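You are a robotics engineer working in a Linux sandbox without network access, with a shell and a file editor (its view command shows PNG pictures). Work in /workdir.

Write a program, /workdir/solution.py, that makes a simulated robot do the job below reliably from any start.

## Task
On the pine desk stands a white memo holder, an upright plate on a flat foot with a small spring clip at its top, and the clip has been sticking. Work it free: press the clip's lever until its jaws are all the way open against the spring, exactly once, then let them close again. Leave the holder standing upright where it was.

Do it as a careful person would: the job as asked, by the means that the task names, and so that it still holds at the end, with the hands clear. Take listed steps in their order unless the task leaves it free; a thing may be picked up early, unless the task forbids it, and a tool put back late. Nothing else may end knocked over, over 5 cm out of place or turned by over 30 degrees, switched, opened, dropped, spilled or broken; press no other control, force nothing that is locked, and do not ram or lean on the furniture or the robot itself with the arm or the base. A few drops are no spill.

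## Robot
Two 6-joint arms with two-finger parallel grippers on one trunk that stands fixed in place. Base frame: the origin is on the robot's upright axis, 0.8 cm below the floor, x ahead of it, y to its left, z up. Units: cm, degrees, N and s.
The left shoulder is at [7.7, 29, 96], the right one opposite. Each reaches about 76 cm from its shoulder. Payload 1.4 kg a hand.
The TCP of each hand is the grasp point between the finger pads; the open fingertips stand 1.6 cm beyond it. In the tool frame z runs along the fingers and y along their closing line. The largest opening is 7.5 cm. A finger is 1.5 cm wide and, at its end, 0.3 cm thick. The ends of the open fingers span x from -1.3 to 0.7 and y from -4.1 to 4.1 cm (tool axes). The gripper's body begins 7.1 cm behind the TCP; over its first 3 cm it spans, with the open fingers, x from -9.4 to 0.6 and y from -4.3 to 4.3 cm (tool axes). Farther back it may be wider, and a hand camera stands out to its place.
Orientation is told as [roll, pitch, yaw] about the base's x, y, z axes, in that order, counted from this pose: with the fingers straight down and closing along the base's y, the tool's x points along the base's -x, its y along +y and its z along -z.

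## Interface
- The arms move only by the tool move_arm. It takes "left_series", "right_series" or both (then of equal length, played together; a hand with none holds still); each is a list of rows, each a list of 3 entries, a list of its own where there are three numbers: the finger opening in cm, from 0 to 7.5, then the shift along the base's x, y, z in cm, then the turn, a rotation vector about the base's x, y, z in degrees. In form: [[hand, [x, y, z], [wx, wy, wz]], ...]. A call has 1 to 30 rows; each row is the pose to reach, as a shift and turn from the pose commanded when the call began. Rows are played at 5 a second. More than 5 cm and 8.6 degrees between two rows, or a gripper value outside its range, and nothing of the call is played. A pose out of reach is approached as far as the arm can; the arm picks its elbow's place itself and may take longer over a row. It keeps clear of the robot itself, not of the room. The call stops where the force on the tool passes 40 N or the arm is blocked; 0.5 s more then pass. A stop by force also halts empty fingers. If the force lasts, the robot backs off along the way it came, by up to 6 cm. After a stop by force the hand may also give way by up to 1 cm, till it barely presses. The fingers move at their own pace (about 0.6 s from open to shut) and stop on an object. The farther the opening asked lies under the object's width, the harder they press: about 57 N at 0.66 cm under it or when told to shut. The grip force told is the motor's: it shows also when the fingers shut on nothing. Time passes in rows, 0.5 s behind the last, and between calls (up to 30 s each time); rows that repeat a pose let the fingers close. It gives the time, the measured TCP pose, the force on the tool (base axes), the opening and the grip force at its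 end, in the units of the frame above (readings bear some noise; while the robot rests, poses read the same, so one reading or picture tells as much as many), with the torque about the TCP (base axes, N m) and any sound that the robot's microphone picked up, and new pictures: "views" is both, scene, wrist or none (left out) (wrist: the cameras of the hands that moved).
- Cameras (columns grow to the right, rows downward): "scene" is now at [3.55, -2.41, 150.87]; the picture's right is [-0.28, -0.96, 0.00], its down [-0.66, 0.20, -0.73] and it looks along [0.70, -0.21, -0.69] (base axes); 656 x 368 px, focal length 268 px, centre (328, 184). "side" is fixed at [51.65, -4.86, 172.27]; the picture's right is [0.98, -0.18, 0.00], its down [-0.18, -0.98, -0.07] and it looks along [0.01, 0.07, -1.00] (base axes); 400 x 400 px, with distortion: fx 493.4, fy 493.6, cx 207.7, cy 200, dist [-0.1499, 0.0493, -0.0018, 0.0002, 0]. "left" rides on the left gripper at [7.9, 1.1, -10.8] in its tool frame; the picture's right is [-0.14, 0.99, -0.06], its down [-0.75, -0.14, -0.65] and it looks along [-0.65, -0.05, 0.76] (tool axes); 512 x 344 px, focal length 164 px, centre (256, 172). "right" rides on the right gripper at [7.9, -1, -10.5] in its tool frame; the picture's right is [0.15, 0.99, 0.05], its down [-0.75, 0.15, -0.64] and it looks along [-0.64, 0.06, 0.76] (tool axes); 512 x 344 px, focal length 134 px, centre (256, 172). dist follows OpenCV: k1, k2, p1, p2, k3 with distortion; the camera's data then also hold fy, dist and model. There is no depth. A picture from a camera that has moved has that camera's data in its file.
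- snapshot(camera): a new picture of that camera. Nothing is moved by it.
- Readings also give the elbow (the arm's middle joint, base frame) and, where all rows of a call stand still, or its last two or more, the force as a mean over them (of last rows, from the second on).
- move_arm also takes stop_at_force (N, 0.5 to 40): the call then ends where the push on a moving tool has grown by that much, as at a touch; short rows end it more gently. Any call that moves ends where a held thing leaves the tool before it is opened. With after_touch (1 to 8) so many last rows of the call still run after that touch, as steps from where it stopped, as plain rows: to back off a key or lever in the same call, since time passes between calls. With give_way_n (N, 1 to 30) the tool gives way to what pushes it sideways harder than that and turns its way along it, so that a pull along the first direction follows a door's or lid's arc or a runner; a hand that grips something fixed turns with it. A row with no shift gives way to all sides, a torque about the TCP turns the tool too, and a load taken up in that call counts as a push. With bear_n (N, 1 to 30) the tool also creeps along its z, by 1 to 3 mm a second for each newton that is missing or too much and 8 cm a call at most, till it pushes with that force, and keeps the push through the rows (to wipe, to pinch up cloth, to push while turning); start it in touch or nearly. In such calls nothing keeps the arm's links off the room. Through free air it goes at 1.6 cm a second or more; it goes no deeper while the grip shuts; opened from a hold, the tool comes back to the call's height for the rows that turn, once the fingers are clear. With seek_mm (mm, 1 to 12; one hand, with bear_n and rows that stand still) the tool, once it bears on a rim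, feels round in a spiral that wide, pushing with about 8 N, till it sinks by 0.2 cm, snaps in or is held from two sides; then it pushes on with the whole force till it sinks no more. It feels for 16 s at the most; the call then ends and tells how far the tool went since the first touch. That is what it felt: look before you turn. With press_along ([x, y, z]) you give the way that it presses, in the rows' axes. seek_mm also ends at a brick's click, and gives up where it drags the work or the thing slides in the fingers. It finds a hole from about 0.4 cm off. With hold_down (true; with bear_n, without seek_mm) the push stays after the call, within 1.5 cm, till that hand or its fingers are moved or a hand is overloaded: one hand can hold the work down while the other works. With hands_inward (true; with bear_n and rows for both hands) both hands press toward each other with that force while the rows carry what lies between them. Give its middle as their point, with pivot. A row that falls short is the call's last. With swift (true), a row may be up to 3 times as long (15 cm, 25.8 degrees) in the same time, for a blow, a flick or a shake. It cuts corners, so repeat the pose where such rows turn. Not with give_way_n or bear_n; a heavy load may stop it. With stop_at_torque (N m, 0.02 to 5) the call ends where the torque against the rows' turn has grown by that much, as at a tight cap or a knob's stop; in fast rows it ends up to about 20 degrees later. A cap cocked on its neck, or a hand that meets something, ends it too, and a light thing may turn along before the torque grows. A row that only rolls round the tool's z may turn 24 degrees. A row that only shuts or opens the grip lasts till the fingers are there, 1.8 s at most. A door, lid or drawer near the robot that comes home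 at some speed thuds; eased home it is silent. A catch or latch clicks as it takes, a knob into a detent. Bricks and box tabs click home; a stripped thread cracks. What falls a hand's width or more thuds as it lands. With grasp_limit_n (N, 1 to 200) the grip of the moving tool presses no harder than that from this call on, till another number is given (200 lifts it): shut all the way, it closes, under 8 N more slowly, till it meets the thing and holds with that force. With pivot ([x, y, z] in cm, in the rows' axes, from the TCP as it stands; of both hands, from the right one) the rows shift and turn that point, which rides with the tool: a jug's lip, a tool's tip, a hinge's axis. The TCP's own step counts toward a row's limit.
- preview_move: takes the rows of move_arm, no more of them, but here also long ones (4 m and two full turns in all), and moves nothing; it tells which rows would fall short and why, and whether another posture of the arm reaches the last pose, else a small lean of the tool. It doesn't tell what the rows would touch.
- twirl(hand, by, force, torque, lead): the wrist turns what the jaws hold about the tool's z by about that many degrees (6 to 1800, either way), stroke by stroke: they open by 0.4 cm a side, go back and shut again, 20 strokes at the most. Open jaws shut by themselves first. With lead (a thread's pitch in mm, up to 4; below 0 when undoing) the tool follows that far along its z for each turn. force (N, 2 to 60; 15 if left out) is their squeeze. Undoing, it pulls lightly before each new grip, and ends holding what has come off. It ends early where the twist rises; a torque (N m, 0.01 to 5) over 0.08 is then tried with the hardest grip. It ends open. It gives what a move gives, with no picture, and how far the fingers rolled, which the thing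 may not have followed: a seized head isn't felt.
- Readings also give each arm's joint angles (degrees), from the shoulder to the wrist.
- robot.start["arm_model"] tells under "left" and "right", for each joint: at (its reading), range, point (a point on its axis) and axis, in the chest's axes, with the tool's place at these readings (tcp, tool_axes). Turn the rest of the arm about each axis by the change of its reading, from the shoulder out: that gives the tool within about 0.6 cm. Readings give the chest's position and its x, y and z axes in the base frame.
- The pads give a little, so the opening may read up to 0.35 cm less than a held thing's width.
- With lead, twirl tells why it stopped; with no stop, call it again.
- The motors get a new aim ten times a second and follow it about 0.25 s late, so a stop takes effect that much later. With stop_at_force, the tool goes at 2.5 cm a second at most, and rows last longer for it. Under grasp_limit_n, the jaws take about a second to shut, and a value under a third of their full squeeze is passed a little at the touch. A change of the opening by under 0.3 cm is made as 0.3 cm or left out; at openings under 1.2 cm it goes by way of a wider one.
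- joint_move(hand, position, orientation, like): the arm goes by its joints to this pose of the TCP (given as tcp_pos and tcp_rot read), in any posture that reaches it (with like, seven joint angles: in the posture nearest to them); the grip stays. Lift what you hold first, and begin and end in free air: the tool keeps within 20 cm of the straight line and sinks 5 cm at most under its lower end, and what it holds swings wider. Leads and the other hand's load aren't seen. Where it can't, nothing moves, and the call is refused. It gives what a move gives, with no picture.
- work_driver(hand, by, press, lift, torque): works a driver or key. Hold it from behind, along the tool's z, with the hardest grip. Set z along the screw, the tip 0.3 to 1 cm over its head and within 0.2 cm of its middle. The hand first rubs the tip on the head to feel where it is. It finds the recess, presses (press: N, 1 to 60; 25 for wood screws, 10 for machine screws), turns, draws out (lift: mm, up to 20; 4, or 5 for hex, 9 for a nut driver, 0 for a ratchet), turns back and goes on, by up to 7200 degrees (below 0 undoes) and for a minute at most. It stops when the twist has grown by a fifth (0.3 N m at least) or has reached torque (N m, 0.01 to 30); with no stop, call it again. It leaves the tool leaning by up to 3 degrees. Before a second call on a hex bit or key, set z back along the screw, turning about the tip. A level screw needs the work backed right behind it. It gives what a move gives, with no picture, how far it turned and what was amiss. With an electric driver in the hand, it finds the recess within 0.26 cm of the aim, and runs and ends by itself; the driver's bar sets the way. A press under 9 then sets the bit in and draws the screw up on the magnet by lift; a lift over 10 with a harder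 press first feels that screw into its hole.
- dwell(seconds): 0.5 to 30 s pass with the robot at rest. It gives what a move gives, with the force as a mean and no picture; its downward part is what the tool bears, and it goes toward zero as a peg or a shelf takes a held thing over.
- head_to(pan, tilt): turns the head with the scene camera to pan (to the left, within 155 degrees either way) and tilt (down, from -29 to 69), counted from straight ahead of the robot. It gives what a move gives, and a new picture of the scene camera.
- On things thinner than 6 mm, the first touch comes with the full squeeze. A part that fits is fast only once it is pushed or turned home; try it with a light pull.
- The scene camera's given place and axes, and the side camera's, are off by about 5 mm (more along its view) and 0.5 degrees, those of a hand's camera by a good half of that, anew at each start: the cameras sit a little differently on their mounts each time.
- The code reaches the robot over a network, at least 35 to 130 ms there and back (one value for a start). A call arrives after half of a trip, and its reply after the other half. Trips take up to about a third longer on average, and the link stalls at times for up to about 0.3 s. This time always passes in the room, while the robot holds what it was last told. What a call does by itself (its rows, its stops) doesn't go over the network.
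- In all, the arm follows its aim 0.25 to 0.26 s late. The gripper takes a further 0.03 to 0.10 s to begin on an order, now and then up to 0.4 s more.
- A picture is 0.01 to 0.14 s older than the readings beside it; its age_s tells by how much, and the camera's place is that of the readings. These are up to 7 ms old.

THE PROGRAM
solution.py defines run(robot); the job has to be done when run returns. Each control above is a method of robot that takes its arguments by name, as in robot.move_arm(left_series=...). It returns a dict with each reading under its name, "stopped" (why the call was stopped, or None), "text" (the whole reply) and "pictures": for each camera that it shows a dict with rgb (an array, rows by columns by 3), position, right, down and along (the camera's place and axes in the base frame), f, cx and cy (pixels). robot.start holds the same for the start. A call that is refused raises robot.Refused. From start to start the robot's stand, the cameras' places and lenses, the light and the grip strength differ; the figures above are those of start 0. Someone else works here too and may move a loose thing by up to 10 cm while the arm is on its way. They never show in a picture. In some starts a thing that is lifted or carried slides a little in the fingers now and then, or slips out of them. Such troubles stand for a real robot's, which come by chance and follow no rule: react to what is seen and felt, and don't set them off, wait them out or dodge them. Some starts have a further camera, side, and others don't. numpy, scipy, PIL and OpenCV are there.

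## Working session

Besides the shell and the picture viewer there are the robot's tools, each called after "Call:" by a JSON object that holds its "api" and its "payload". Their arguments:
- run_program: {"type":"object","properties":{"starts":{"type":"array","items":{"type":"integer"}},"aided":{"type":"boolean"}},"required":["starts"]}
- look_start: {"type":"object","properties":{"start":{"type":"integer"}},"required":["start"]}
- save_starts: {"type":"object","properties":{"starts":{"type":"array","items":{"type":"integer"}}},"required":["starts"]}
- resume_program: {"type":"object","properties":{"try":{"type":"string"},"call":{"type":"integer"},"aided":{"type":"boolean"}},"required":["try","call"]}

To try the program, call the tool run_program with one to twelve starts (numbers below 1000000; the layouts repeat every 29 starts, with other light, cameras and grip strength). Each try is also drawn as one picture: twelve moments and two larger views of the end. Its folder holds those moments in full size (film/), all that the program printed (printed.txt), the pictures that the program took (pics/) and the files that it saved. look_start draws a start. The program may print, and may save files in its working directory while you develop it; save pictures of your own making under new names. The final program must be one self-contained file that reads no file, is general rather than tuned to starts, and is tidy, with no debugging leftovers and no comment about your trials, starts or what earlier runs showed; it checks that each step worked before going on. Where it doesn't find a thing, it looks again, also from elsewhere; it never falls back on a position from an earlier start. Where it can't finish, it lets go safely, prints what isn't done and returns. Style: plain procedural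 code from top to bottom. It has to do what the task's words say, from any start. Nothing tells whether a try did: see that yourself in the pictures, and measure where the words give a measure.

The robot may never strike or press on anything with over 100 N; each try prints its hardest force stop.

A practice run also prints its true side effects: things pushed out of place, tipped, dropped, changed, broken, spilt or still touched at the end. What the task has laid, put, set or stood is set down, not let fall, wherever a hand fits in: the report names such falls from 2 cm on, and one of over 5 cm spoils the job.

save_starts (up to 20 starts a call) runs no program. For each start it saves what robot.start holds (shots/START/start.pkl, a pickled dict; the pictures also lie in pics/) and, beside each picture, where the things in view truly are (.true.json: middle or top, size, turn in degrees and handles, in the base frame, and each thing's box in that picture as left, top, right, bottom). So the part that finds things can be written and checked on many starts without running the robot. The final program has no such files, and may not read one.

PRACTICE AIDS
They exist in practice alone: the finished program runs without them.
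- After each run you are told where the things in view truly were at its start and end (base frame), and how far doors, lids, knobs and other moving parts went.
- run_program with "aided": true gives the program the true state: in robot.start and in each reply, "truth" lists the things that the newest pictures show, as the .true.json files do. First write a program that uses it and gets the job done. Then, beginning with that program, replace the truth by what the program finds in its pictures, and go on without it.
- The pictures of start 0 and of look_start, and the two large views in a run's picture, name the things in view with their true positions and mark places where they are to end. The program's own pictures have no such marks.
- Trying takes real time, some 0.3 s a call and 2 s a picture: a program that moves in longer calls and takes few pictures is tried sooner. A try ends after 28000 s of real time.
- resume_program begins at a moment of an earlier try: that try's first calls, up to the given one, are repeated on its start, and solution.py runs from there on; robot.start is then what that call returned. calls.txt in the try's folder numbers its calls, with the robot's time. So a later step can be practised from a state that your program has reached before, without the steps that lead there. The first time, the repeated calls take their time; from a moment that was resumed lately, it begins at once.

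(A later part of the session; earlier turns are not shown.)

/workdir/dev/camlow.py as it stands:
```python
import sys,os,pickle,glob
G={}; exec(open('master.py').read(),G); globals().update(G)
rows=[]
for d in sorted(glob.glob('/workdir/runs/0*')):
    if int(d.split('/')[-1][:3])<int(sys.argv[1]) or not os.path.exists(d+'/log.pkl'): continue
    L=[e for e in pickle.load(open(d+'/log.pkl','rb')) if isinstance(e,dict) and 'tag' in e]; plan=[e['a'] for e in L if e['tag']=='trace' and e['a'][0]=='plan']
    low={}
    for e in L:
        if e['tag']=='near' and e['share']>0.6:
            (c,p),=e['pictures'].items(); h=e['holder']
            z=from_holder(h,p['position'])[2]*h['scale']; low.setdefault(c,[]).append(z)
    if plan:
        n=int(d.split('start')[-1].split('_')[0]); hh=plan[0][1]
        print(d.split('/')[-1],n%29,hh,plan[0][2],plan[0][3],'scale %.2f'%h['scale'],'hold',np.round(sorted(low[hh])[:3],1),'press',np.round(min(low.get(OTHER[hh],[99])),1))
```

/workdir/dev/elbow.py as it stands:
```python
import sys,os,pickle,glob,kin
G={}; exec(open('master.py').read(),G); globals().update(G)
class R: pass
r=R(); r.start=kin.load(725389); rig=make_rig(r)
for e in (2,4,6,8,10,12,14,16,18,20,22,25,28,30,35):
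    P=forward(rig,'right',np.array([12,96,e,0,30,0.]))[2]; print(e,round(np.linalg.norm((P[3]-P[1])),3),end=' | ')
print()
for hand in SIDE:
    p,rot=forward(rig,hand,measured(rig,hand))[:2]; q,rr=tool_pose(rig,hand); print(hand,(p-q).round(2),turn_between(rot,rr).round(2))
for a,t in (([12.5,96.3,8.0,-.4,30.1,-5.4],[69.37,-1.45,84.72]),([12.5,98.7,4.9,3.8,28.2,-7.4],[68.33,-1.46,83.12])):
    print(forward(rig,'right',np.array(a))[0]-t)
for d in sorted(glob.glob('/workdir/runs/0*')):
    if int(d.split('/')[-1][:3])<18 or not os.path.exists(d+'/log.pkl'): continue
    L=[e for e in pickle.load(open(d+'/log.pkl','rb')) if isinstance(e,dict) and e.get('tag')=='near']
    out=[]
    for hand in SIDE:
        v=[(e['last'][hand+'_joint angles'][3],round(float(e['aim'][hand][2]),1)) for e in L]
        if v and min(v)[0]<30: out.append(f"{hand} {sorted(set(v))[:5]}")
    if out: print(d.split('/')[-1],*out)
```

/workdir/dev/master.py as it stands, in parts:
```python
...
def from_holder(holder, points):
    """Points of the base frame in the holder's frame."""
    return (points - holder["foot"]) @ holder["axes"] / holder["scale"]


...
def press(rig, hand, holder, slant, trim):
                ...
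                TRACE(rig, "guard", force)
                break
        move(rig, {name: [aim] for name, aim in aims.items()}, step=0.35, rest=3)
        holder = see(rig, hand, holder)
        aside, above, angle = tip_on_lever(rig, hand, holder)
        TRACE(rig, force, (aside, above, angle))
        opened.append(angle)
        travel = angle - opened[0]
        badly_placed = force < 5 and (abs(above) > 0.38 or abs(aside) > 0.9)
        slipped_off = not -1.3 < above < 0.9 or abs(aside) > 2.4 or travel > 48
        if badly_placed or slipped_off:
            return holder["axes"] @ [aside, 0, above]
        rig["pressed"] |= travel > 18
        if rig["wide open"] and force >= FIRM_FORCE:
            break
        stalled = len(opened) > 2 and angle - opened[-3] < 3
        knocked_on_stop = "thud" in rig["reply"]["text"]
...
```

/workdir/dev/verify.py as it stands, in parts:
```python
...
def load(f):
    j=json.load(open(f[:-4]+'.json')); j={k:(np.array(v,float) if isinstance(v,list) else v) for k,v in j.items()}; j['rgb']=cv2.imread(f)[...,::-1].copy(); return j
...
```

```bash
cd /workdir/dev; python camlow.py 37; sed -i 's/<18 or/<int(sys.argv[1]) or/; s/min(v)\[0\]<30/min(v)[0]<36/' elbow.py; python elbow.py 37 | tail -n +6; python - <<'E'
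import pickle,glob,numpy as np
for d in sorted(glob.glob('/workdir/runs/037_*')):
    L=[e for e in pickle.load(open(d+'/log.pkl','rb')) if e['tag']=='move']
    print(d[-16:],[ (h,min(e['last'][h+'_joint angles'][3] for e in L),min(e['last'][h+'_joint angles'][5] for e in L)) for h in ('left','right')])
E
```

```text
037_start104 17 right 20.0 0 scale 0.98 hold [5.4 5.5 5.5] press 18.2
037_start14 14 left 5.0 12 scale 0.91 hold [2.6 2.6 2.7] press 15.0
037_start24 24 left 5.0 24 scale 1.03 hold [4.7 4.8 4.8] press 17.7
037_start27 27 left 25.0 0 scale 0.97 hold [6.  6.1 6.2] press 16.3
037_start41 12 left 5.0 18 scale 0.91 hold [2.  2.  3.5] press 16.0
037_start725389 12 right 5.0 -20 scale 0.91 hold [2.1 2.4 2.4] press 16.4
037_start79 21 left 5.0 4 scale 0.95 hold [3.5 3.5 3.5] press 16.3
037_start870345 26 left 25.0 0 scale 1.00 hold [6.4 6.5 6.5] press 16.4
037_start14 left [(30.4, 28.9), (31.4, 31.4), (31.5, 31.4), (32.4, 30.3), (33.7, 33.1)]
037_start24 left [(31.7, 32.3), (33.0, 34.1), (33.4, 34.1), (33.7, 33.9), (34.3, 33.6)]
037_start27 left [(30.2, 31.2), (30.4, 30.4), (32.3, 31.2), (35.5, 34.2), (36.1, 37.0)]
037_start41 left [(28.6, 29.0), (30.9, 29.0), (31.9, 31.7), (32.8, 34.0), (33.4, 34.0)]
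037_start725389 right [(28.9, 29.7), (31.8, 31.3), (31.9, 32.2), (33.2, 32.2), (34.6, 23.2)]
037_start79 left [(29.1, 28.6), (29.4, 30.3), (34.8, 35.7), (34.9, 35.7), (35.2, 35.3)]
037_start870345 left [(33.9, 34.3), (50.7, 50.2), (50.7, 50.5), (53.0, 53.3), (53.0, 53.9)]
uns/037_start104 [('left', 96.0, 76.1), ('right', 36.3, 20.4)]
runs/037_start14 [('left', 30.0, 35.7), ('right', 75.8, 48.8)]
runs/037_start24 [('left', 31.7, 25.9), ('right', 60.9, 58.7)]
runs/037_start27 [('left', 30.2, 51.6), ('right', 65.5, 34.0)]
runs/037_start41 [('left', 28.6, 21.7), ('right', 76.0, 65.0)]
/037_start725389 [('left', 91.5, 52.7), ('right', 28.3, 30.3)]
runs/037_start79 [('left', 28.4, 31.8), ('right', 70.0, 44.3)]
/037_start870345 [('left', 33.6, 46.0), ('right', 81.5, 38.2)]
```

```bash
cd /workdir/dev; python - <<'E'
import pickle,glob,re,numpy as np
G={}; exec(open('master.py').read(),G); globals().update(G)
L=[e for e in pickle.load(open('/workdir/runs/037_start725389/log.pkl','rb')) if e['tag']=='near']
for e in L:
    (c,p),=e['pictures'].items(); h=e['holder']
    if c=='right': print(e['n'],round(e['share'],2),np.round(p['given'],2),round(from_holder(h,p['position'])[2]*h['scale'],2),e['last']['right_tcp_pos'],e['last']['right_tcp_rot'],e['last']['right_grip_width'])
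J={1:[],3:[]}
for f in sorted(glob.glob('/workdir/runs/0*/printed.txt')):
    if int(f.split('/')[-2][:3])<20: continue
    t=open(f).read()
    m=re.findall(r'(?<= )(\d+):(-?[\d.]+|None)/(-?[\d.]+)/(-?[\d.]+)(?:/x(-?[\d.]+))?',t)
    for a,b in zip(m,m[1:]+[('99',)]):
        if a[1]!='None' and int(a[0]) in J: J[int(a[0])].append(float(a[1]))
        if b[0]=='1': print(f.split('/')[-2],'retreat at',a)
    if m: print('   ',f.split('/')[-2],' '.join(x[3] for x in m)) if max(abs(float(x[3])) for x in m)>=0.4 else None
for k in J: print(k,len(J[k]),np.percentile(J[k],[0,50,90,100]))
E
```

```text
12 0.98 [ 47.98 -11.53  99.13] 24.23 [59.31, -3.29, 96.45] [-0.1, -40.4, 33.0] 7.5
14 0.97 [ 62.67 -20.08  83.98] 8.75 [67.64, -7.59, 88.84] [21.4, -69.7, 47.5] 7.5
16 0.8 [ 65.54 -12.58  79.81] 4.7 [69.64, -1.31, 87.5] [42.2, -81.7, 28.2] 7.5
20 0.88 [ 65.47 -12.68  77.21] 2.15 [69.95, -1.55, 84.87] [47.0, -80.7, 22.2] 7.5
23 0.91 [ 65.34 -11.9   77.68] 2.71 [69.91, -0.86, 85.41] [44.5, -81.6, 23.5] 7.5
27 0.85 [ 65.37 -11.75  78.06] 3.0 [69.92, -0.71, 85.81] [46.3, -81.4, 21.9] 0.3
29 0.91 [ 64.21 -11.52  78.04] 3.05 [68.9, -0.44, 85.71] [43.8, -81.2, 23.9] 0.3
46 0.79 [ 64.36 -11.55  78.1 ] 3.2 [68.98, -0.51, 85.79] [43.2, -81.6, 24.3] 2.5
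50 0.81 [ 64.18 -11.92  77.23] 2.43 [68.73, -1.02, 85.22] [52.1, -82.2, 16.2] 2.5
54 0.87 [ 64.15 -11.94  77.19] 2.38 [68.7, -1.02, 85.17] [52.2, -82.0, 16.1] 0.3
86 0.88 [ 64.32 -11.85  77.14] 2.38 [68.65, -0.91, 85.13] [51.8, -82.4, 17.3] 0.3
88 0.92 [ 64.93 -12.45  77.54] 2.37 [68.61, -1.06, 85.23] [45.9, -81.3, 26.9] 0.3
020_start27 retreat at ('25', '25.0', '12.5', '-0.5', '')
020_start27 retreat at ('13', '25.0', '10.7', '-0.1', '')
020_start27 retreat at ('13', '25.0', '9.6', '-0.1', '')
020_start27 retreat at ('1', '-0.0', '-13.2', '-0.7', '')
020_start27 retreat at ('1', '-0.0', '-39.1', '-1.6', '')
    020_start27 -0.5 -0.4 -0.5 -0.5 -0.4 -0.5 -0.6 -0.4 -0.5 -0.5 -0.1 0.0 -0.1 -0.1 -0.0 -0.1 -0.1 -0.1 -0.0 -0.1 -0.1 -0.1 -0.7 -1.6 -0.6
020_start30 retreat at ('22', '25.0', '14.3', '-0.2', '')
020_start30 retreat at ('22', '25.0', '15.6', '-0.2', '')
020_start30 retreat at ('22', '25.0', '15.2', '-0.2', '')
    021_start27 -0.2 -0.2 -0.4 -0.4 -0.4 -0.4 -0.4 -0.4
021_start5 retreat at ('1', '-0.0', '4.9', '-0.5', '')
    021_start5 -0.5 0.0 -0.0 0.2 -0.1 -0.2 -0.3 -0.3 -0.2
    023_start5 -0.2 -0.1 -0.2 -0.2 -0.4 -0.4 -0.4 -0.4
023_start8 retreat at ('1', '3.0', '3.9', '0.4', '')
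    023_start8 0.4 0.1 0.1 0.1 0.1 0.1 0.1 0.0 0.1
    024_start60 -0.4 -0.3 -0.3 -0.3 -0.4 -0.3 -0.3 -0.3
024_start67 retreat at ('1', '-0.0', '2.2', '-0.4', '0.2')
024_start67 retreat at ('1', '-0.0', '3.2', '0.5', '0.2')
    024_start67 -0.4 0.5 -0.1 -0.1 -0.2 -0.1 -0.2 -0.2 -0.3 -0.4
    024_start69 0.3 0.3 0.3 0.3 0.2 0.4 0.4 0.4
024_start74 retreat at ('1', '-0.0', '-2.9', '-0.4', '-0.0')
    024_start74 -0.4 0.2 0.2 0.2 0.2 0.2 0.1 0.1 0.1
    025_start77 -0.3 -0.3 -0.3 -0.4 -0.4 -0.4 -0.4 -0.4
025_start78 retreat at ('3', '2.3', '6.5', '-0.5', '')
    025_start78 -0.4 -0.5 0.0 -0.0 0.0 -0.1 -0.1 -0.1 -0.1 -0.1
    028_start13 -0.2 -0.1 -0.1 -0.1 -0.3 -0.4 -0.4 -0.3
    029_start1 -0.2 -0.2 -0.3 -0.3 -0.3 -0.3 -0.4 -0.4 -0.4 -0.4
029_start19 retreat at ('1', '-0.0', '6.2', '-0.4', '-0.2')
    029_start19 -0.4 0.2 0.2 0.2 0.3 0.3 0.2 0.2 0.2
037_start27 retreat at ('1', '-0.0', '3.9', '-0.5', '-0.1')
037_start27 retreat at ('3', '9.0', '10.4', '0.4', '')
    037_start27 -0.5 0.3 0.4 -0.2 -0.2 -0.1 -0.2 -0.2 -0.2 -0.2 -0.2
1 72 [ 0.  -0.   2.2  5.6]
3 62 [0.   4.3  6.99 9.  ]
```

```bash
cd /workdir/dev; python - <<'E'
s=open('master.py').read()
old="badly_placed = force < 5 and (abs(above) > 0.38 or abs(aside) > 0.9)"
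new="badly_placed = force < 5 and (abs(above) > (0.38 if force < 3 else 0.5) or abs(aside) > 0.9)"
assert old in s; open('master.py','w').write(s.replace(old,new))
E
grep -v 'TRACE(' master.py > ../solution.py; grep -c TRACE ../solution.py; awk 'length>120' ../solution.py; python -m pyflakes ../solution.py 2>&1 | head; python mock.py 5 17 2>&1 | tail -5; diff solution_v030.py ../solution.py; cp ../solution.py solution_v038.py
python - <<'E'
import random
random.seed(38)
out=[]
for L in [12,14,24,21,17,26,27,16,20,5,4,9, 12,1,8,23,25,15,19,11,28,3,0,22]:
    n=random.randrange(3000,34000)*29+L; out.append(n)
print(out[:12],out[12:])
E
```

```text
0
python3.13: No module named pyflakes
Not done: the jaws were not seen shut again
ok 5 87 calls 552 rows
Not done: the jaws were not found to be all the way open
ok 17 75 calls 368 rows
25c25
< LEAST_ELBOW_BEND = 16.0
---
> LEAST_ELBOW_BEND = 28.0                                              # the arm is straight at 14, and locks beyond it
125c125,127
<         step = np.linalg.solve(jacobian.T @ jacobian + 1e-4 * np.eye(6), jacobian.T @ error)
---
>         for _ in range(2):  # the second time without the joints that are held at a limit
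>             step = np.linalg.solve(jacobian.T @ jacobian + 1e-4 * np.eye(6), jacobian.T @ error)
>             jacobian[:, np.where(step < 0, angles <= low, angles >= high)] = 0
697a700,706
> def straddle(rig, holder):
>     """Looks once more from just above the grip, since the camera hangs under the hand and comes near the desk."""
>     hand, grip, skew = choose_grip(rig, holder, [rig["holding"]])
>     go_to(rig, hand, *grip_pose(shifted(holder, 2 * UP), hand, grip, skew), tolerance=0.6)
>     return see(rig, hand, holder, 0.8)
> 
> 
888c897
<         badly_placed = force < 5 and (abs(above) > 0.38 or abs(aside) > 0.9)
---
>         badly_placed = force < 5 and (abs(above) > (0.38 if force < 3 else 0.5) or abs(aside) > 0.9)
957a967
>     holder = straddle(rig, holder)
[694678, 487185, 494706, 803988, 775274, 183538, 149957, 435190, 750163, 527283, 443269, 128508] [664808, 718940, 248625, 648260, 414435, 398736, 340682, 761783, 400112, 678139, 777461, 379545]
```

Call:
{"api": "run_program", "payload": {"starts": [694678,487185,494706,803988,775274,183538,149957,435190,750163,527283,443269,128508]}}

```text
start 694678: the program ran to its end; ended at 156 s after 104 calls; force stops 0; side effects: none; picture: runs/038_start694678/film.png
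truly, at the start (base frame, cm): memo holder jaw middle [69.2, 2.3, 87.9], turned to -0.0 degrees (shut 0.0, open 25.0); blue phone stand back rest middle [58.0, -28.0, 79.6], turned to 27.0 degrees (shut 10.0, open 84.0)
truly, at the end (base frame, cm): memo holder jaw middle [69.0, 1.7, 87.9], turned to -0.0 degrees (shut 0.0, open 25.0); blue phone stand back rest middle [58.0, -28.0, 79.6], turned to 27.0 degrees (shut 10.0, open 84.0); mouse middle [50.5, -40.6, 77.0], turned -114.0 degrees; mouse left button middle [53.6, -40.8, 77.9], slid to -0.0 (shut 0.0, open 0.2); mouse pad middle [49.8, -39.9, 75.1], turned -139.0 degrees; mouse right button middle [52.7, -42.8, 77.9], slid to -0.0 (shut 0.0, open 0.2); blue phone stand middle [58.0, -28.0, 75.5], turned -103.0 degrees; address book middle [35.6, -50.9, 75.5], turned -134.0 degrees; answering machine page key middle [64.3, -36.6, 78.4], slid to -0.0 (shut 0.0, open 0.2); answering machine erase key middle [66.5, -35.2, 78.4], slid to -0.0 (shut 0.0, open 0.2); cordless phone middle [69.7, -40.5, 83.9], turned -149.0 degrees; pine desk right first drawer middle [38.5, -35.2, 63.8], slid to 0.0 (shut 0.0, open 40.0); answering machine play key middle [68.8, -33.9, 78.4], slid to -0.0 (shut 0.0, open 0.2); keyboard number pad three key middle [69.7, -25.5, 76.9], slid to -0.0 (shut 0.0, open 0.3); answering machine middle [68.4, -38.3, 77.9], turned -149.0 degrees; keyboard number pad six key middle [71.0, -26.9, 76.9], slid to -0.0 (shut 0.0, open 0.3)
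truly, parts that move: memo holder jaw turns from 0 (shut) to 25 (open) degrees: -0 at the start, -0 to 25 on the way, -0 at the end; blue phone stand back rest turns from 10 (shut) to 84 (open) degrees: 27 at the start, 27 to 27 on the way, 27 at the end; mouse left button slides from 0 (shut) to 2 (open) mm: -0 at the start, -0 to -0 on the way, -0 at the end; mouse right button slides from 0 (shut) to 2 (open) mm: -0 at the start, -0 to -0 on the way, -0 at the end; answering machine page key slides from 0 (shut) to 2 (open) mm: -0 at the start, -0 to -0 on the way, -0 at the end; answering machine erase key slides from 0 (shut) to 2 (open) mm: -0 at the start, -0 to -0 on the way, -0 at the end; pine desk right first drawer slides from 0 (shut) to 400 (open) mm: 0 at the start, 0 to 0 on the way, 0 at the end; answering machine play key slides from 0 (shut) to 2 (open) mm: -0 at the start, -0 to -0 on the way, -0 at the end
Done.

start 487185: the program ran to its end; ended at 144 s after 96 calls; force stops 0; side effects: none; picture: runs/038_start487185/film.png
truly, at the start (base frame, cm): memo holder jaw middle [75.2, -1.6, 87.7], turned to -0.0 degrees (shut 0.0, open 25.0); mouse middle [53.7, -42.4, 76.7], turned -105.0 degrees; mouse pad middle [52.9, -41.7, 74.8], turned -130.0 degrees; mouse left button middle [56.7, -42.0, 77.7], slid to -0.0 (shut 0.0, open 0.2); blue phone stand back rest middle [66.2, -31.3, 79.4], turned to 27.0 degrees (shut 10.0, open 84.0)
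truly, at the end (base frame, cm): memo holder jaw middle [74.9, -1.9, 87.7], turned to -0.0 degrees (shut 0.0, open 25.0); mouse middle [53.7, -42.4, 76.7], turned -105.0 degrees; mouse left button middle [56.7, -42.0, 77.7], slid to -0.0 (shut 0.0, open 0.2); mouse pad middle [52.9, -41.7, 74.8], turned -130.0 degrees; mouse right button middle [56.2, -44.2, 77.7], slid to -0.0 (shut 0.0, open 0.2); blue phone stand back rest middle [66.2, -31.3, 79.4], turned to 27.0 degrees (shut 10.0, open 84.0); blue phone stand middle [66.2, -31.3, 75.3], turned -154.0 degrees; address book middle [42.8, -55.0, 75.2], turned -132.0 degrees; pine desk right first drawer middle [45.2, -39.2, 63.6], slid to 0.0 (shut 0.0, open 40.0); answering machine page key middle [71.0, -39.9, 78.1], slid to -0.0 (shut 0.0, open 0.2); answering machine erase key middle [73.2, -38.5, 78.1], slid to -0.0 (shut 0.0, open 0.2); answering machine play key middle [75.4, -37.0, 78.1], slid to -0.0 (shut 0.0, open 0.2); keyboard number pad three key middle [76.1, -28.6, 76.6], slid to -0.0 (shut 0.0, open 0.3); cordless phone middle [76.6, -43.7, 83.6], turned -147.0 degrees
truly, parts that move: memo holder jaw turns from 0 (shut) to 25 (open) degrees: -0 at the start, -0 to 25 on the way, -0 at the end; mouse left button slides from 0 (shut) to 2 (open) mm: -0 at the start, -0 to -0 on the way, -0 at the end; blue phone stand back rest turns from 10 (shut) to 84 (open) degrees: 27 at the start, 27 to 27 on the way, 27 at the end; mouse right button slides from 0 (shut) to 2 (open) mm: -0 at the start, -0 to -0 on the way, -0 at the end; pine desk right first drawer slides from 0 (shut) to 400 (open) mm: 0 at the start, 0 to 0 on the way, 0 at the end; answering machine page key slides from 0 (shut)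 to 2 (open) mm: -0 at the start, -0 to -0 on the way, -0 at the end; answering machine erase key slides from 0 (shut) to 2 (open) mm: -0 at the start, -0 to -0 on the way, -0 at the end; answering machine play key slides from 0 (shut) to 2 (open) mm: -0 at the start, -0 to -0 on the way, -0 at the end
Done.

start 494706: the program ran to its end; ended at 134 s after 86 calls; force stops 0; side effects: none; picture: runs/038_start494706/film.png
truly, at the start (base frame, cm): memo holder jaw middle [71.8, 6.9, 89.4], turned to -0.0 degrees (shut 0.0, open 25.0)
truly, at the end (base frame, cm): memo holder jaw middle [71.2, 6.6, 89.4], turned to -0.0 degrees (shut 0.0, open 25.0); mouse middle [54.8, -34.9, 76.9], turned -131.0 degrees; mouse right button middle [56.2, -37.6, 77.8], slid to -0.0 (shut 0.0, open 0.2); mouse pad middle [54.3, -33.9, 75.0], turned -156.0 degrees; mouse left button middle [57.6, -35.9, 77.8], slid to -0.0 (shut 0.0, open 0.2); blue phone stand back rest middle [63.9, -22.3, 79.4], turned to 27.0 degrees (shut 10.0, open 84.0); address book middle [44.1, -48.5, 75.3], turned -128.0 degrees; blue phone stand middle [64.0, -22.3, 75.4], turned -156.0 degrees; pine desk right first drawer middle [45.2, -32.5, 63.7], slid to 0.0 (shut 0.0, open 40.0); answering machine page key middle [71.0, -31.1, 78.3], slid to -0.0 (shut 0.0, open 0.2); memo pad middle [53.9, -55.9, 77.4], turned -139.0 degrees; postcard box middle [53.9, -55.5, 75.9], turned -129.0 degrees; answering machine erase key middle [73.1, -29.5, 78.3], slid to -0.0 (shut 0.0, open 0.2); cordless phone middle [76.8, -34.4, 83.8], turned -143.0 degrees; answering machine play key middle [75.1, -27.9, 78.3], slid to -0.0 (shut 0.0, open 0.2); puzzle pad middle [74.4, -45.1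, 83.6], turned -148.0 degrees
truly, parts that move: memo holder jaw turns from 0 (shut) to 25 (open) degrees: -0 at the start, -0 to 25 on the way, -0 at the end; mouse right button slides from 0 (shut) to 2 (open) mm: -0 at the start, -0 to -0 on the way, -0 at the end; mouse left button slides from 0 (shut) to 2 (open) mm: -0 at the start, -0 to -0 on the way, -0 at the end; blue phone stand back rest turns from 10 (shut) to 84 (open) degrees: 27 at the start, 27 to 27 on the way, 27 at the end; pine desk right first drawer slides from 0 (shut) to 400 (open) mm: 0 at the start, 0 to 0 on the way, 0 at the end; answering machine page key slides from 0 (shut) to 2 (open) mm: -0 at the start, -0 to -0 on the way, -0 at the end; answering machine erase key slides from 0 (shut) to 2 (open) mm: -0 at the start, -0 to -0 on the way, -0 at the end; answering machine play key slides from 0 (shut) to 2 (open) mm: -0 at the start, -0 to -0 on the way, -0 at the end
Done.

start 803988: the program ran to its end; ended at 133 s after 84 calls; force stops 0; side effects: none; picture: runs/038_start803988/film.png
truly, at the start (base frame, cm): memo holder jaw middle [70.8, -3.3, 88.6], turned to -0.0 degrees (shut 0.0, open 25.0); blue phone stand back rest middle [60.7, -32.3, 80.0], turned to 27.0 degrees (shut 10.0, open 84.0); blue phone stand middle [60.7, -32.3, 75.6], turned -117.0 degrees
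truly, at the end (base frame, cm): memo holder jaw middle [70.7, -3.9, 88.6], turned to -0.0 degrees (shut 0.0, open 25.0); blue phone stand back rest middle [60.7, -32.3, 80.0], turned to 27.0 degrees (shut 10.0, open 84.0); blue phone stand middle [60.7, -32.3, 75.6], turned -117.0 degrees; mouse left button middle [57.4, -43.7, 78.0], slid to -0.0 (shut 0.0, open 0.2); mouse middle [55.4, -46.0, 77.0], turned -63.0 degrees; mouse right button middle [58.4, -45.7, 78.0], slid to -0.0 (shut 0.0, open 0.2); mouse pad middle [54.4, -46.0, 75.1], turned -88.0 degrees; address book middle [38.1, -55.2, 75.6], turned -134.0 degrees; answering machine page key middle [66.9, -41.1, 78.4], slid to -0.0 (shut 0.0, open 0.2); pine desk right first drawer middle [41.1, -39.5, 63.9], slid to 0.0 (shut 0.0, open 40.0); cordless phone end key middle [70.8, -44.7, 85.7], slid to -0.0 (shut 0.0, open 0.1); answering machine erase key middle [69.2, -39.8, 78.4], slid to -0.0 (shut 0.0, open 0.2); cordless phone call key middle [72.7, -43.6, 85.7], slid to -0.0 (shut 0.0, open 0.1); answering machine play key middle [71.4, -38.4, 78.4], slid to -0.0 (shut 0.0, open 0.2); keyboard number pad three key middle [72.4, -30.1, 76.9], slid to -0.0 (shut 0.0, open 0.3); cordless phone middle [72.3, -45.1, 83.9], turned -149.0 degrees
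truly, parts that move: memo holder jaw turns from 0 (shut) to 25 (open) degrees: -0 at the start, -0 to 25 on the way, -0 at the end; blue phone stand back rest turns from 10 (shut) to 84 (open) degrees: 27 at the start, 27 to 27 on the way, 27 at the end; mouse left button slides from 0 (shut) to 2 (open) mm: -0 at the start, -0 to -0 on the way, -0 at the end; mouse right button slides from 0 (shut) to 2 (open) mm: -0 at the start, -0 to -0 on the way, -0 at the end; answering machine page key slides from 0 (shut) to 2 (open) mm: -0 at the start, -0 to -0 on the way, -0 at the end; pine desk right first drawer slides from 0 (shut) to 400 (open) mm: 0 at the start, 0 to 0 on the way, 0 at the end; cordless phone end key slides from 0 (shut) to 1 (open) mm: -0 at the start, -0 to -0 on the way, -0 at the end; answering machine erase key slides from 0 (shut) to 2 (open) mm: -0 at the start, -0 to -0 on the way, -0 at the end
Done.

start 775274: the program ran to its end; ended at 159 s after 107 calls; force stops 0; side effects: none; picture: runs/038_start775274/film.png
truly, at the start (base frame, cm): memo holder jaw middle [63.1, -2.8, 88.5], turned to -0.0 degrees (shut 0.0, open 25.0); blue phone stand back rest middle [54.2, -30.6, 79.4], turned to 27.0 degrees (shut 10.0, open 84.0); blue phone stand middle [54.2, -30.7, 75.4], turned -174.0 degrees; mouse middle [41.4, -43.9, 76.8], turned -154.0 degrees; mouse pad middle [41.4, -42.9, 74.9], turned -179.0 degrees; memo holder middle [64.0, -2.9, 81.6], turned -99.0 degrees; mouse left button middle [43.6, -46.0, 77.8], slid to -0.0 (shut 0.0, open 0.2); mouse right button middle [41.6, -46.9, 77.8], slid to -0.0 (shut 0.0, open 0.2); pine desk right first drawer middle [33.8, -38.8, 63.7], slid to 0.0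 (shut 0.0, open 40.0); keyboard number pad three key middle [65.2, -29.5, 76.7], slid to -0.0 (shut 0.0, open 0.3); keyboard number pad zero key middle [66.9, -25.6, 76.7], slid to -0.0 (shut 0.0, open 0.3)
truly, at the end (base frame, cm): memo holder jaw middle [63.4, -2.8, 88.5], turned to -0.0 degrees (shut 0.0, open 25.0); blue phone stand back rest middle [54.2, -30.6, 79.4], turned to 27.0 degrees (shut 10.0, open 84.0); mouse middle [41.4, -43.9, 76.8], turned -154.0 degrees; blue phone stand middle [54.2, -30.7, 75.4], turned -174.0 degrees; mouse pad middle [41.4, -42.9, 74.9], turned -179.0 degrees; mouse right button middle [41.6, -46.9, 77.8], slid to -0.0 (shut 0.0, open 0.2); answering machine page key middle [59.6, -40.5, 78.2], slid to -0.0 (shut 0.0, open 0.2); cordless phone end key middle [63.5, -44.2, 85.5], slid to -0.0 (shut 0.0, open 0.1); answering machine erase key middle [61.9, -39.2, 78.2], slid to -0.0 (shut 0.0, open 0.2); cordless phone three key middle [63.2, -44.3, 83.5], slid to -0.0 (shut 0.0, open 0.1); cordless phone call key middle [65.4, -43.0, 85.5], slid to -0.0 (shut 0.0, open 0.1); cordless phone six key middle [63.2, -44.3, 82.2], slid to -0.0 (shut 0.0, open 0.1); answering machine play key middle [64.1, -37.9, 78.2], slid to -0.0 (shut 0.0, open 0.2); keyboard number pad three key middle [65.2, -29.5, 76.7], slid to -0.0 (shut 0.0, open 0.3); cordless phone middle [65.0, -44.6, 83.7], turned -150.0 degrees; cordless phone nine key middle [63.2, -44.3, 80.8], slid to -0.0 (shut 0.0, open 0.1)
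truly, parts that move: memo holder jaw turns from 0 (shut) to 25 (open) degrees: -0 at the start, -0 to 25 on the way, -0 at the end; blue phone stand back rest turns from 10 (shut) to 84 (open) degrees: 27 at the start, 27 to 27 on the way, 27 at the end; mouse left button slides from 0 (shut) to 2 (open) mm: -0 at the start, -0 to -0 on the way, -0 at the end; mouse right button slides from 0 (shut) to 2 (open) mm: -0 at the start, -0 to -0 on the way, -0 at the end; pine desk right first drawer slides from 0 (shut) to 400 (open) mm: 0 at the start, 0 to 0 on the way, 0 at the end; keyboard number pad three key slides from 0 (shut) to 3 (open) mm: -0 at the start, -0 to -0 on the way, -0 at the end; keyboard number pad zero key slides from 0 (shut) to 3 (open) mm: -0 at the start, -0 to -0 on the way, -0 at the end; keyboard number pad two key slides from 0 (shut) to 3 (open) mm: -0 at the start, -0 to -0 on the way, -0 at the end
Trouble: the right hand does not see the holder where it should be
Done.

start 183538: the program ran to its end; ended at 126 s after 79 calls; force stops 0; side effects: none; picture: runs/038_start183538/film.png
truly, at the start (base frame, cm): memo holder jaw middle [72.9, -4.4, 89.8], turned to -0.0 degrees (shut 0.0, open 25.0); mouse middle [50.6, -44.3, 78.0], turned -113.0 degrees; mouse pad middle [49.9, -43.5, 76.1], turned -138.0 degrees; blue phone stand back rest middle [63.1, -32.7, 80.9], turned to 27.0 degrees (shut 10.0, open 84.0); mouse left button middle [53.6, -44.4, 79.0], slid to -0.0 (shut 0.0, open 0.2); mouse right button middle [52.8, -46.4, 79.0], slid to -0.0 (shut 0.0, open 0.2); blue phone stand middle [63.1, -32.7, 76.6], turned -141.0 degrees
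truly, at the end (base frame, cm): memo holder jaw middle [72.7, -3.7, 89.8], turned to -0.0 degrees (shut 0.0, open 25.0); mouse middle [50.6, -44.3, 78.0], turned -113.0 degrees; mouse left button middle [53.6, -44.4, 79.0], slid to -0.0 (shut 0.0, open 0.2); mouse pad middle [49.9, -43.5, 76.1], turned -138.0 degrees; blue phone stand back rest middle [63.1, -32.7, 80.9], turned to 27.0 degrees (shut 10.0, open 84.0); mouse right button middle [52.8, -46.4, 79.0], slid to -0.0 (shut 0.0, open 0.2); blue phone stand middle [63.1, -32.7, 76.6], turned -141.0 degrees; address book middle [39.2, -55.7, 76.5], turned -134.0 degrees; pine desk right first drawer middle [42.0, -39.9, 64.9], slid to 0.0 (shut 0.0, open 40.0); answering machine page key middle [67.8, -41.3, 79.4], slid to -0.0 (shut 0.0, open 0.2); cordless phone end key middle [71.7, -44.9, 86.7], slid to -0.0 (shut 0.0, open 0.1); answering machine erase key middle [70.1, -40.0, 79.4], slid to -0.0 (shut 0.0, open 0.2); cordless phone call key middle [73.6, -43.7, 86.7], slid to -0.0 (shut 0.0, open 0.1); cordless phone six key middle [71.5, -45.0, 83.4], slid to -0.0 (shut 0.0, open 0.1); cordless phone two key middle [72.7, -44.3, 84.7], slid to -0.0 (shut 0.0, open 0.1); answering machine play key middle [72.3, -38.6, 79.4], slid to -0.0 (shut 0.0, open 0.2)
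truly, parts that move: memo holder jaw turns from 0 (shut) to 25 (open) degrees: -0 at the start, -0 to 25 on the way, -0 at the end; blue phone stand back rest turns from 10 (shut) to 84 (open) degrees: 27 at the start, 27 to 27 on the way, 27 at the end; mouse left button slides from 0 (shut) to 2 (open) mm: -0 at the start, -0 to -0 on the way, -0 at the end; mouse right button slides from 0 (shut) to 2 (open) mm: -0 at the start, -0 to -0 on the way, -0 at the end; pine desk right first drawer slides from 0 (shut) to 400 (open) mm: 0 at the start, 0 to 0 on the way, 0 at the end; answering machine page key slides from 0 (shut) to 2 (open) mm: -0 at the start, -0 to -0 on the way, -0 at the end; answering machine erase key slides from 0 (shut) to 2 (open) mm: -0 at the start, -0 to -0 on the way, -0 at the end; answering machine play key slides from 0 (shut) to 2 (open) mm: -0 at the start, -0 to -0 on the way, -0 at the end
Done.

start 149957: the program ran to its end; ended at 142 s after 88 calls; force stops 0; side effects: none; picture: runs/038_start149957/film.png
truly, at the start (base frame, cm): memo holder jaw middle [72.1, -2.4, 88.9], turned to -0.0 degrees (shut 0.0, open 25.0); blue phone stand back rest middle [60.4, -31.0, 79.8], turned to 27.0 degrees (shut 10.0, open 84.0); blue phone stand middle [60.4, -31.0, 75.7], turned 168.0 degrees
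truly, at the end (base frame, cm): memo holder jaw middle [71.9, -2.4, 88.9], turned to -0.0 degrees (shut 0.0, open 25.0); blue phone stand back rest middle [60.4, -31.0, 79.8], turned to 27.0 degrees (shut 10.0, open 84.0); blue phone stand middle [60.4, -31.0, 75.7], turned 168.0 degrees; mouse left button middle [59.2, -45.6, 78.1], slid to -0.0 (shut 0.0, open 0.2); mouse middle [56.8, -47.5, 77.2], turned -74.0 degrees; mouse pad middle [55.9, -47.3, 75.3], turned -99.0 degrees; address book middle [37.6, -54.9, 75.7], turned -134.0 degrees; mouse right button middle [59.8, -47.8, 78.1], slid to -0.0 (shut 0.0, open 0.2); answering machine page key middle [66.3, -40.6, 78.6], slid to -0.0 (shut 0.0, open 0.2); cordless phone end key middle [70.2, -44.2, 85.9], slid to -0.0 (shut 0.0, open 0.1); pine desk right first drawer middle [40.5, -39.1, 64.0], slid to 0.0 (shut 0.0, open 40.0); answering machine erase key middle [68.5, -39.2, 78.6], slid to -0.0 (shut 0.0, open 0.2); cordless phone call key middle [72.1, -43.0, 85.9], slid to -0.0 (shut 0.0, open 0.1); answering machine play key middle [70.8, -37.9, 78.6], slid to -0.0 (shut 0.0, open 0.2); cordless phone middle [71.7, -44.6, 84.1], turned -149.0 degrees; keyboard number pad three key middle [71.7, -29.5, 77.1], slid to -0.0 (shut 0.0, open 0.3)
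truly, parts that move: memo holder jaw turns from 0 (shut) to 25 (open) degrees: -0 at the start, -0 to 25 on the way, -0 at the end; blue phone stand back rest turns from 10 (shut) to 84 (open) degrees: 27 at the start, 27 to 27 on the way, 27 at the end; mouse left button slides from 0 (shut) to 2 (open) mm: -0 at the start, -0 to -0 on the way, -0 at the end; mouse right button slides from 0 (shut) to 2 (open) mm: -0 at the start, -0 to -0 on the way, -0 at the end; answering machine page key slides from 0 (shut) to 2 (open) mm: -0 at the start, -0 to -0 on the way, -0 at the end; cordless phone end key slides from 0 (shut) to 1 (open) mm: -0 at the start, -0 to -0 on the way, -0 at the end; pine desk right first drawer slides from 0 (shut) to 400 (open) mm: 0 at the start, 0 to 0 on the way, 0 at the end; answering machine erase key slides from 0 (shut) to 2 (open) mm: -0 at the start, -0 to -0 on the way, -0 at the end
Done.

start 435190: the program ran to its end; ended at 123 s after 82 calls; force stops 0; side effects: none; picture: runs/038_start435190/film.png
truly, at the start (base frame, cm): memo holder jaw middle [68.8, -9.4, 89.7], turned to -0.0 degrees (shut 0.0, open 25.0); blue phone stand back rest middle [57.7, -37.2, 80.0], turned to 27.0 degrees (shut 10.0, open 84.0); mouse middle [46.0, -47.6, 77.2], turned -152.0 degrees; mouse pad middle [45.9, -46.6, 75.3], turned -177.0 degrees; blue phone stand middle [57.7, -37.2, 75.7], turned -131.0 degrees; mouse right button middle [46.3, -50.6, 78.1], slid to -0.0 (shut 0.0, open 0.2); mouse left button middle [48.3, -49.6, 78.1], slid to -0.0 (shut 0.0, open 0.2)
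truly, at the end (base frame, cm): memo holder jaw middle [68.2, -10.1, 89.7], turned to -0.0 degrees (shut 0.0, open 25.0); blue phone stand back rest middle [57.7, -37.2, 80.0], turned to 27.0 degrees (shut 10.0, open 84.0); mouse middle [46.0, -47.6, 77.2], turned -152.0 degrees; mouse pad middle [45.9, -46.6, 75.3], turned -177.0 degrees; blue phone stand middle [57.7, -37.2, 75.7], turned -131.0 degrees; mouse left button middle [48.3, -49.6, 78.1], slid to -0.0 (shut 0.0, open 0.2); mouse right button middle [46.3, -50.6, 78.1], slid to -0.0 (shut 0.0, open 0.2); answering machine page key middle [62.6, -46.4, 78.6], slid to -0.0 (shut 0.0, open 0.2); keyboard number pad three key middle [68.1, -35.1, 77.1], slid to -0.0 (shut 0.0, open 0.3); answering machine erase key middle [64.9, -45.1, 78.6], slid to -0.0 (shut 0.0, open 0.2); cordless phone end key middle [66.4, -50.1, 85.9], slid to -0.0 (shut 0.0, open 0.1); keyboard number pad zero key middle [69.8, -31.2, 77.1], slid to -0.0 (shut 0.0, open 0.3); keyboard number pad two key middle [69.5, -33.8, 77.1], slid to -0.0 (shut 0.0, open 0.3); memo holder middle [69.1, -9.7, 82.3], turned -69.0 degrees; cordless phone three key middle [66.1, -50.3, 83.9], slid to -0.0 (shut 0.0, open 0.1); answering machine play key middle [67.1, -43.9, 78.6], slid to -0.0 (shut 0.0, open 0.2)
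truly, parts that move: memo holder jaw turns from 0 (shut) to 25 (open) degrees: -0 at the start, -0 to 25 on the way, -0 at the end; blue phone stand back rest turns from 10 (shut) to 84 (open) degrees: 27 at the start, 27 to 27 on the way, 27 at the end; mouse right button slides from 0 (shut) to 2 (open) mm: -0 at the start, -0 to -0 on the way, -0 at the end; mouse left button slides from 0 (shut) to 2 (open) mm: -0 at the start, -0 to -0 on the way, -0 at the end; answering machine page key slides from 0 (shut) to 2 (open) mm: -0 at the start, -0 to -0 on the way, -0 at the end; keyboard number pad three key slides from 0 (shut) to 3 (open) mm: -0 at the start, -0 to -0 on the way, -0 at the end; answering machine erase key slides from 0 (shut) to 2 (open) mm: -0 at the start, -0 to -0 on the way, -0 at the end; cordless phone end key slides from 0 (shut) to 1 (open) mm: -0 at the start, -0 to -0 on the way, -0 at the end
Done.

start 750163: the program ran to its end; ended at 137 s after 92 calls; force stops 0; side effects: none; picture: runs/038_start750163/film.png
truly, at the start (base frame, cm): memo holder jaw middle [68.8, -7.5, 88.3], turned to -0.0 degrees (shut 0.0, open 25.0); blue phone stand back rest middle [56.9, -35.0, 79.9], turned to 27.0 degrees (shut 10.0, open 84.0); mouse left button middle [48.7, -45.4, 78.1], slid to -0.0 (shut 0.0, open 0.2); mouse middle [46.0, -46.9, 77.1], turned -81.0 degrees; blue phone stand middle [56.9, -35.0, 75.7], turned -110.0 degrees; mouse pad middle [45.0, -46.6, 75.2], turned -106.0 degrees; mouse right button middle [49.0, -47.6, 78.1], slid to -0.0 (shut 0.0, open 0.2); pine desk right first drawer middle [36.9, -42.3, 63.9], slid to 0.0 (shut 0.0, open 40.0); address book middle [33.7, -57.9, 75.6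], turned -135.0 degrees; answering machine page key middle [62.7, -44.3, 78.5], slid to -0.0 (shut 0.0, open 0.2); keyboard number pad three key middle [68.4, -33.4, 77.0], slid to -0.0 (shut 0.0, open 0.3); memo holder middle [69.6, -7.1, 81.6], turned -68.0 degrees; answering machine erase key middle [65.0, -43.1, 78.5], slid to -0.0 (shut 0.0, open 0.2); keyboard number pad zero key middle [70.1, -29.5, 77.0], slid to -0.0 (shut 0.0, open 0.3)
truly, at the end (base frame, cm): memo holder jaw middle [68.2, -7.5, 88.3], turned to -0.0 degrees (shut 0.0, open 25.0); blue phone stand back rest middle [56.9, -35.0, 79.9], turned to 27.0 degrees (shut 10.0, open 84.0); mouse left button middle [48.7, -45.4, 78.1], slid to -0.0 (shut 0.0, open 0.2); mouse middle [46.0, -46.9, 77.1], turned -81.0 degrees; blue phone stand middle [56.9, -35.0, 75.7], turned -110.0 degrees; mouse right button middle [49.0, -47.6, 78.1], slid to -0.0 (shut 0.0, open 0.2); mouse pad middle [45.0, -46.6, 75.2], turned -106.0 degrees; answering machine page key middle [62.7, -44.3, 78.5], slid to -0.0 (shut 0.0, open 0.2); cordless phone end key middle [66.5, -48.0, 85.8], slid to -0.0 (shut 0.0, open 0.1); answering machine erase key middle [65.0, -43.1, 78.5], slid to -0.0 (shut 0.0, open 0.2); cordless phone three key middle [66.3, -48.2, 83.8], slid to -0.0 (shut 0.0, open 0.1); cordless phone call key middle [68.4, -46.9, 85.8], slid to -0.0 (shut 0.0, open 0.1); keyboard number pad three key middle [68.4, -33.4, 77.0], slid to -0.0 (shut 0.0, open 0.3); answering machine play key middle [67.2, -41.8, 78.5], slid to -0.0 (shut 0.0, open 0.2); cordless phone six key middle [66.3, -48.2, 82.5], slid to -0.0 (shut 0.0, open 0.1); keyboard number pad zero key middle [70.1, -29.5, 77.0], slid to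 -0.0 (shut 0.0, open 0.3)
truly, parts that move: memo holder jaw turns from 0 (shut) to 25 (open) degrees: -0 at the start, -0 to 25 on the way, -0 at the end; blue phone stand back rest turns from 10 (shut) to 84 (open) degrees: 27 at the start, 27 to 27 on the way, 27 at the end; mouse left button slides from 0 (shut) to 2 (open) mm: -0 at the start, -0 to -0 on the way, -0 at the end; mouse right button slides from 0 (shut) to 2 (open) mm: -0 at the start, -0 to -0 on the way, -0 at the end; pine desk right first drawer slides from 0 (shut) to 400 (open) mm: 0 at the start, 0 to 0 on the way, 0 at the end; answering machine page key slides from 0 (shut) to 2 (open) mm: -0 at the start, -0 to -0 on the way, -0 at the end; keyboard number pad three key slides from 0 (shut) to 3 (open) mm: -0 at the start, -0 to -0 on the way, -0 at the end; answering machine erase key slides from 0 (shut) to 2 (open) mm: -0 at the start, -0 to -0 on the way, -0 at the end
Done.

start 527283: the program ran to its end; ended at 217 s after 138 calls; force stops 0; side effects: none; picture: runs/038_start527283/film.png
truly, at the start (base frame, cm): memo holder jaw middle [68.7, -3.9, 88.7], turned to -0.0 degrees (shut 0.0, open 25.0); blue phone stand back rest middle [59.5, -32.7, 80.3], turned to 27.0 degrees (shut 10.0, open 84.0); blue phone stand middle [59.5, -32.7, 76.3], turned -134.0 degrees; memo holder middle [68.5, -3.0, 82.1], turned 11.0 degrees; mouse middle [52.1, -45.0, 77.7], turned -111.0 degrees; mouse pad middle [51.4, -44.2, 75.8], turned -136.0 degrees
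truly, at the end (base frame, cm): memo holder jaw middle [69.4, -3.8, 88.7], turned to -0.0 degrees (shut 0.0, open 25.0); blue phone stand back rest middle [59.5, -32.7, 80.3], turned to 27.0 degrees (shut 10.0, open 84.0); mouse middle [52.1, -45.0, 77.7], turned -111.0 degrees; blue phone stand middle [59.5, -32.7, 76.3], turned -134.0 degrees; mouse left button middle [55.1, -44.9, 78.6], slid to -0.0 (shut 0.0, open 0.2); mouse pad middle [51.4, -44.2, 75.8], turned -136.0 degrees; mouse right button middle [54.3, -47.0, 78.6], slid to -0.0 (shut 0.0, open 0.2); answering machine page key middle [65.6, -40.2, 79.1], slid to -0.0 (shut 0.0, open 0.2); address book middle [37.7, -55.9, 76.2], turned -131.0 degrees; cordless phone end key middle [69.7, -43.6, 86.4], slid to -0.0 (shut 0.0, open 0.1); answering machine erase key middle [67.8, -38.8, 79.1], slid to -0.0 (shut 0.0, open 0.2); pine desk right first drawer middle [39.8, -40.1, 64.5], slid to 0.0 (shut 0.0, open 40.0); cordless phone call key middle [71.5, -42.4, 86.4], slid to -0.0 (shut 0.0, open 0.1); keyboard number pad three key middle [70.5, -28.9, 77.6], slid to -0.0 (shut 0.0, open 0.3); answering machine play key middle [70.0, -37.3, 79.1], slid to -0.0 (shut 0.0, open 0.2); cordless phone middle [71.3, -43.9, 84.6], turned -146.0 degrees
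truly, parts that move: memo holder jaw turns from 0 (shut) to 25 (open) degrees: -0 at the start, -0 to 25 on the way, -0 at the end; blue phone stand back rest turns from 10 (shut) to 84 (open) degrees: 27 at the start, 27 to 27 on the way, 27 at the end; mouse left button slides from 0 (shut) to 2 (open) mm: -0 at the start, -0 to -0 on the way, -0 at the end; mouse right button slides from 0 (shut) to 2 (open) mm: -0 at the start, -0 to -0 on the way, -0 at the end; answering machine page key slides from 0 (shut) to 2 (open) mm: -0 at the start, -0 to -0 on the way, -0 at the end; cordless phone end key slides from 0 (shut) to 1 (open) mm: -0 at the start, -0 to -0 on the way, -0 at the end; answering machine erase key slides from 0 (shut) to 2 (open) mm: -0 at the start, -0 to -0 on the way, -0 at the end; pine desk right first drawer slides from 0 (shut) to 400 (open) mm: 0 at the start, 0 to 0 on the way, 0 at the end
Trouble: the left hand does not see the holder where it should be
Done.

start 443269: the program ran to its end; ended at 139 s after 84 calls; force stops 0; side effects: none; picture: runs/038_start443269/film.png
truly, at the start (base frame, cm): memo holder jaw middle [70.0, 10.4, 87.2], turned to -0.0 degrees (shut 0.0, open 25.0); blue phone stand back rest middle [63.0, -20.1, 78.7], turned to 27.0 degrees (shut 10.0, open 84.0); blue phone stand middle [63.0, -20.1, 74.7], turned -94.0 degrees; mouse middle [56.6, -34.8, 76.2], turned -119.0 degrees; mouse pad middle [56.1, -34.0, 74.3], turned -144.0 degrees; pine desk right first drawer middle [44.9, -30.9, 63.0], slid to 0.0 (shut 0.0, open 40.0); mouse left button middle [59.6, -35.2, 77.1], slid to -0.0 (shut 0.0, open 0.2); mouse right button middle [58.5, -37.1, 77.1], slid to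 -0.0 (shut 0.0, open 0.2)
truly, at the end (base frame, cm): memo holder jaw middle [69.4, 10.2, 87.2], turned to -0.0 degrees (shut 0.0, open 25.0); mouse middle [56.6, -34.8, 76.2], turned -119.0 degrees; mouse pad middle [56.1, -34.0, 74.3], turned -144.0 degrees; mouse right button middle [58.5, -37.1, 77.1], slid to -0.0 (shut 0.0, open 0.2); mouse left button middle [59.6, -35.2, 77.1], slid to -0.0 (shut 0.0, open 0.2); blue phone stand back rest middle [63.0, -20.1, 78.7], turned to 27.0 degrees (shut 10.0, open 84.0); address book middle [44.7, -46.9, 74.7], turned -124.0 degrees; blue phone stand middle [63.0, -20.1, 74.7], turned -94.0 degrees; pine desk right first drawer middle [44.9, -30.9, 63.0], slid to 0.0 (shut 0.0, open 40.0); answering machine page key middle [70.6, -27.9, 77.6], slid to -0.0 (shut 0.0, open 0.2); memo pad middle [54.9, -53.7, 76.9], turned -135.0 degrees; postcard box middle [55.0, -53.3, 75.2], turned -125.0 degrees; answering machine erase key middle [72.5, -26.2, 77.6], slid to -0.0 (shut 0.0, open 0.2); memo holder middle [69.2, 11.0, 80.6], turned 18.0 degrees; cordless phone middle [76.6, -30.9, 83.1], turned -139.0 degrees; answering machine play key middle [74.5, -24.5, 77.6], slid to -0.0 (shut 0.0, open 0.2)
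truly, parts that move: memo holder jaw turns from 0 (shut) to 25 (open) degrees: -0 at the start, -0 to 25 on the way, -0 at the end; blue phone stand back rest turns from 10 (shut) to 84 (open) degrees: 27 at the start, 27 to 27 on the way, 27 at the end; pine desk right first drawer slides from 0 (shut) to 400 (open) mm: 0 at the start, 0 to 0 on the way, 0 at the end; mouse left button slides from 0 (shut) to 2 (open) mm: -0 at the start, -0 to -0 on the way, -0 at the end; mouse right button slides from 0 (shut) to 2 (open) mm: -0 at the start, -0 to -0 on the way, -0 at the end; answering machine page key slides from 0 (shut) to 2 (open) mm: -0 at the start, -0 to -0 on the way, -0 at the end; answering machine erase key slides from 0 (shut) to 2 (open) mm: -0 at the start, -0 to -0 on the way, -0 at the end; answering machine play key slides from 0 (shut) to 2 (open) mm: -0 at the start, -0 to -0 on the way, -0 at the end
Done.

start 128508: the program ran to its end; ended at 128 s after 91 calls; force stops 0; side effects: none; picture: runs/038_start128508/film.png
truly, at the start (base frame, cm): memo holder jaw middle [68.6, 3.1, 89.3], turned to -0.0 degrees (shut 0.0, open 25.0); blue phone stand back rest middle [57.4, -27.4, 79.8], turned to 27.0 degrees (shut 10.0, open 84.0); mouse middle [46.8, -38.1, 77.1], turned -105.0 degrees; mouse pad middle [46.1, -37.5, 75.2], turned -130.0 degrees; mouse left button middle [49.8, -37.7, 78.1], slid to -0.0 (shut 0.0, open 0.2); blue phone stand middle [57.4, -27.4, 75.7], turned -154.0 degrees
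truly, at the end (base frame, cm): memo holder jaw middle [68.0, 2.7, 89.3], turned to -0.0 degrees (shut 0.0, open 25.0); mouse left button middle [49.8, -37.7, 78.1], slid to -0.0 (shut 0.0, open 0.2); mouse middle [46.8, -38.1, 77.1], turned -105.0 degrees; blue phone stand back rest middle [57.4, -27.4, 79.8], turned to 27.0 degrees (shut 10.0, open 84.0); mouse right button middle [49.2, -39.9, 78.1], slid to -0.0 (shut 0.0, open 0.2); mouse pad middle [46.1, -37.5, 75.2], turned -130.0 degrees; blue phone stand middle [57.4, -27.4, 75.7], turned -154.0 degrees; address book middle [34.4, -49.7, 75.6], turned -136.0 degrees; cordless phone end key middle [67.3, -39.9, 85.8], slid to -0.0 (shut 0.0, open 0.1); answering machine page key middle [63.5, -36.2, 78.5], slid to -0.0 (shut 0.0, open 0.2); cordless phone call key middle [69.2, -38.8, 85.8], slid to -0.0 (shut 0.0, open 0.1); answering machine erase key middle [65.8, -34.9, 78.5], slid to -0.0 (shut 0.0, open 0.2); cordless phone middle [68.8, -40.4, 84.0], turned -151.0 degrees; answering machine play key middle [68.0, -33.7, 78.5], slid to -0.0 (shut 0.0, open 0.2); pine desk right first drawer middle [37.8, -34.0, 63.9], slid to 0.0 (shut 0.0, open 40.0); keyboard number pad three key middle [69.3, -25.3, 77.0], slid to -0.0 (shut 0.0, open 0.3)
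truly, parts that move: memo holder jaw turns from 0 (shut) to 25 (open) degrees: -0 at the start, -0 to 25 on the way, -0 at the end; blue phone stand back rest turns from 10 (shut) to 84 (open) degrees: 27 at the start, 27 to 27 on the way, 27 at the end; mouse left button slides from 0 (shut) to 2 (open) mm: -0 at the start, -0 to -0 on the way, -0 at the end; mouse right button slides from 0 (shut) to 2 (open) mm: -0 at the start, -0 to -0 on the way, -0 at the end; cordless phone end key slides from 0 (shut) to 1 (open) mm: -0 at the start, -0 to -0 on the way, -0 at the end; answering machine page key slides from 0 (shut) to 2 (open) mm: -0 at the start, -0 to -0 on the way, -0 at the end; cordless phone call key slides from 0 (shut) to 1 (open) mm: -0 at the start, -0 to -0 on the way, -0 at the end; answering machine erase key slides from 0 (shut) to 2 (open) mm: -0 at the start, -0 to -0 on the way, -0 at the end
Done.
```

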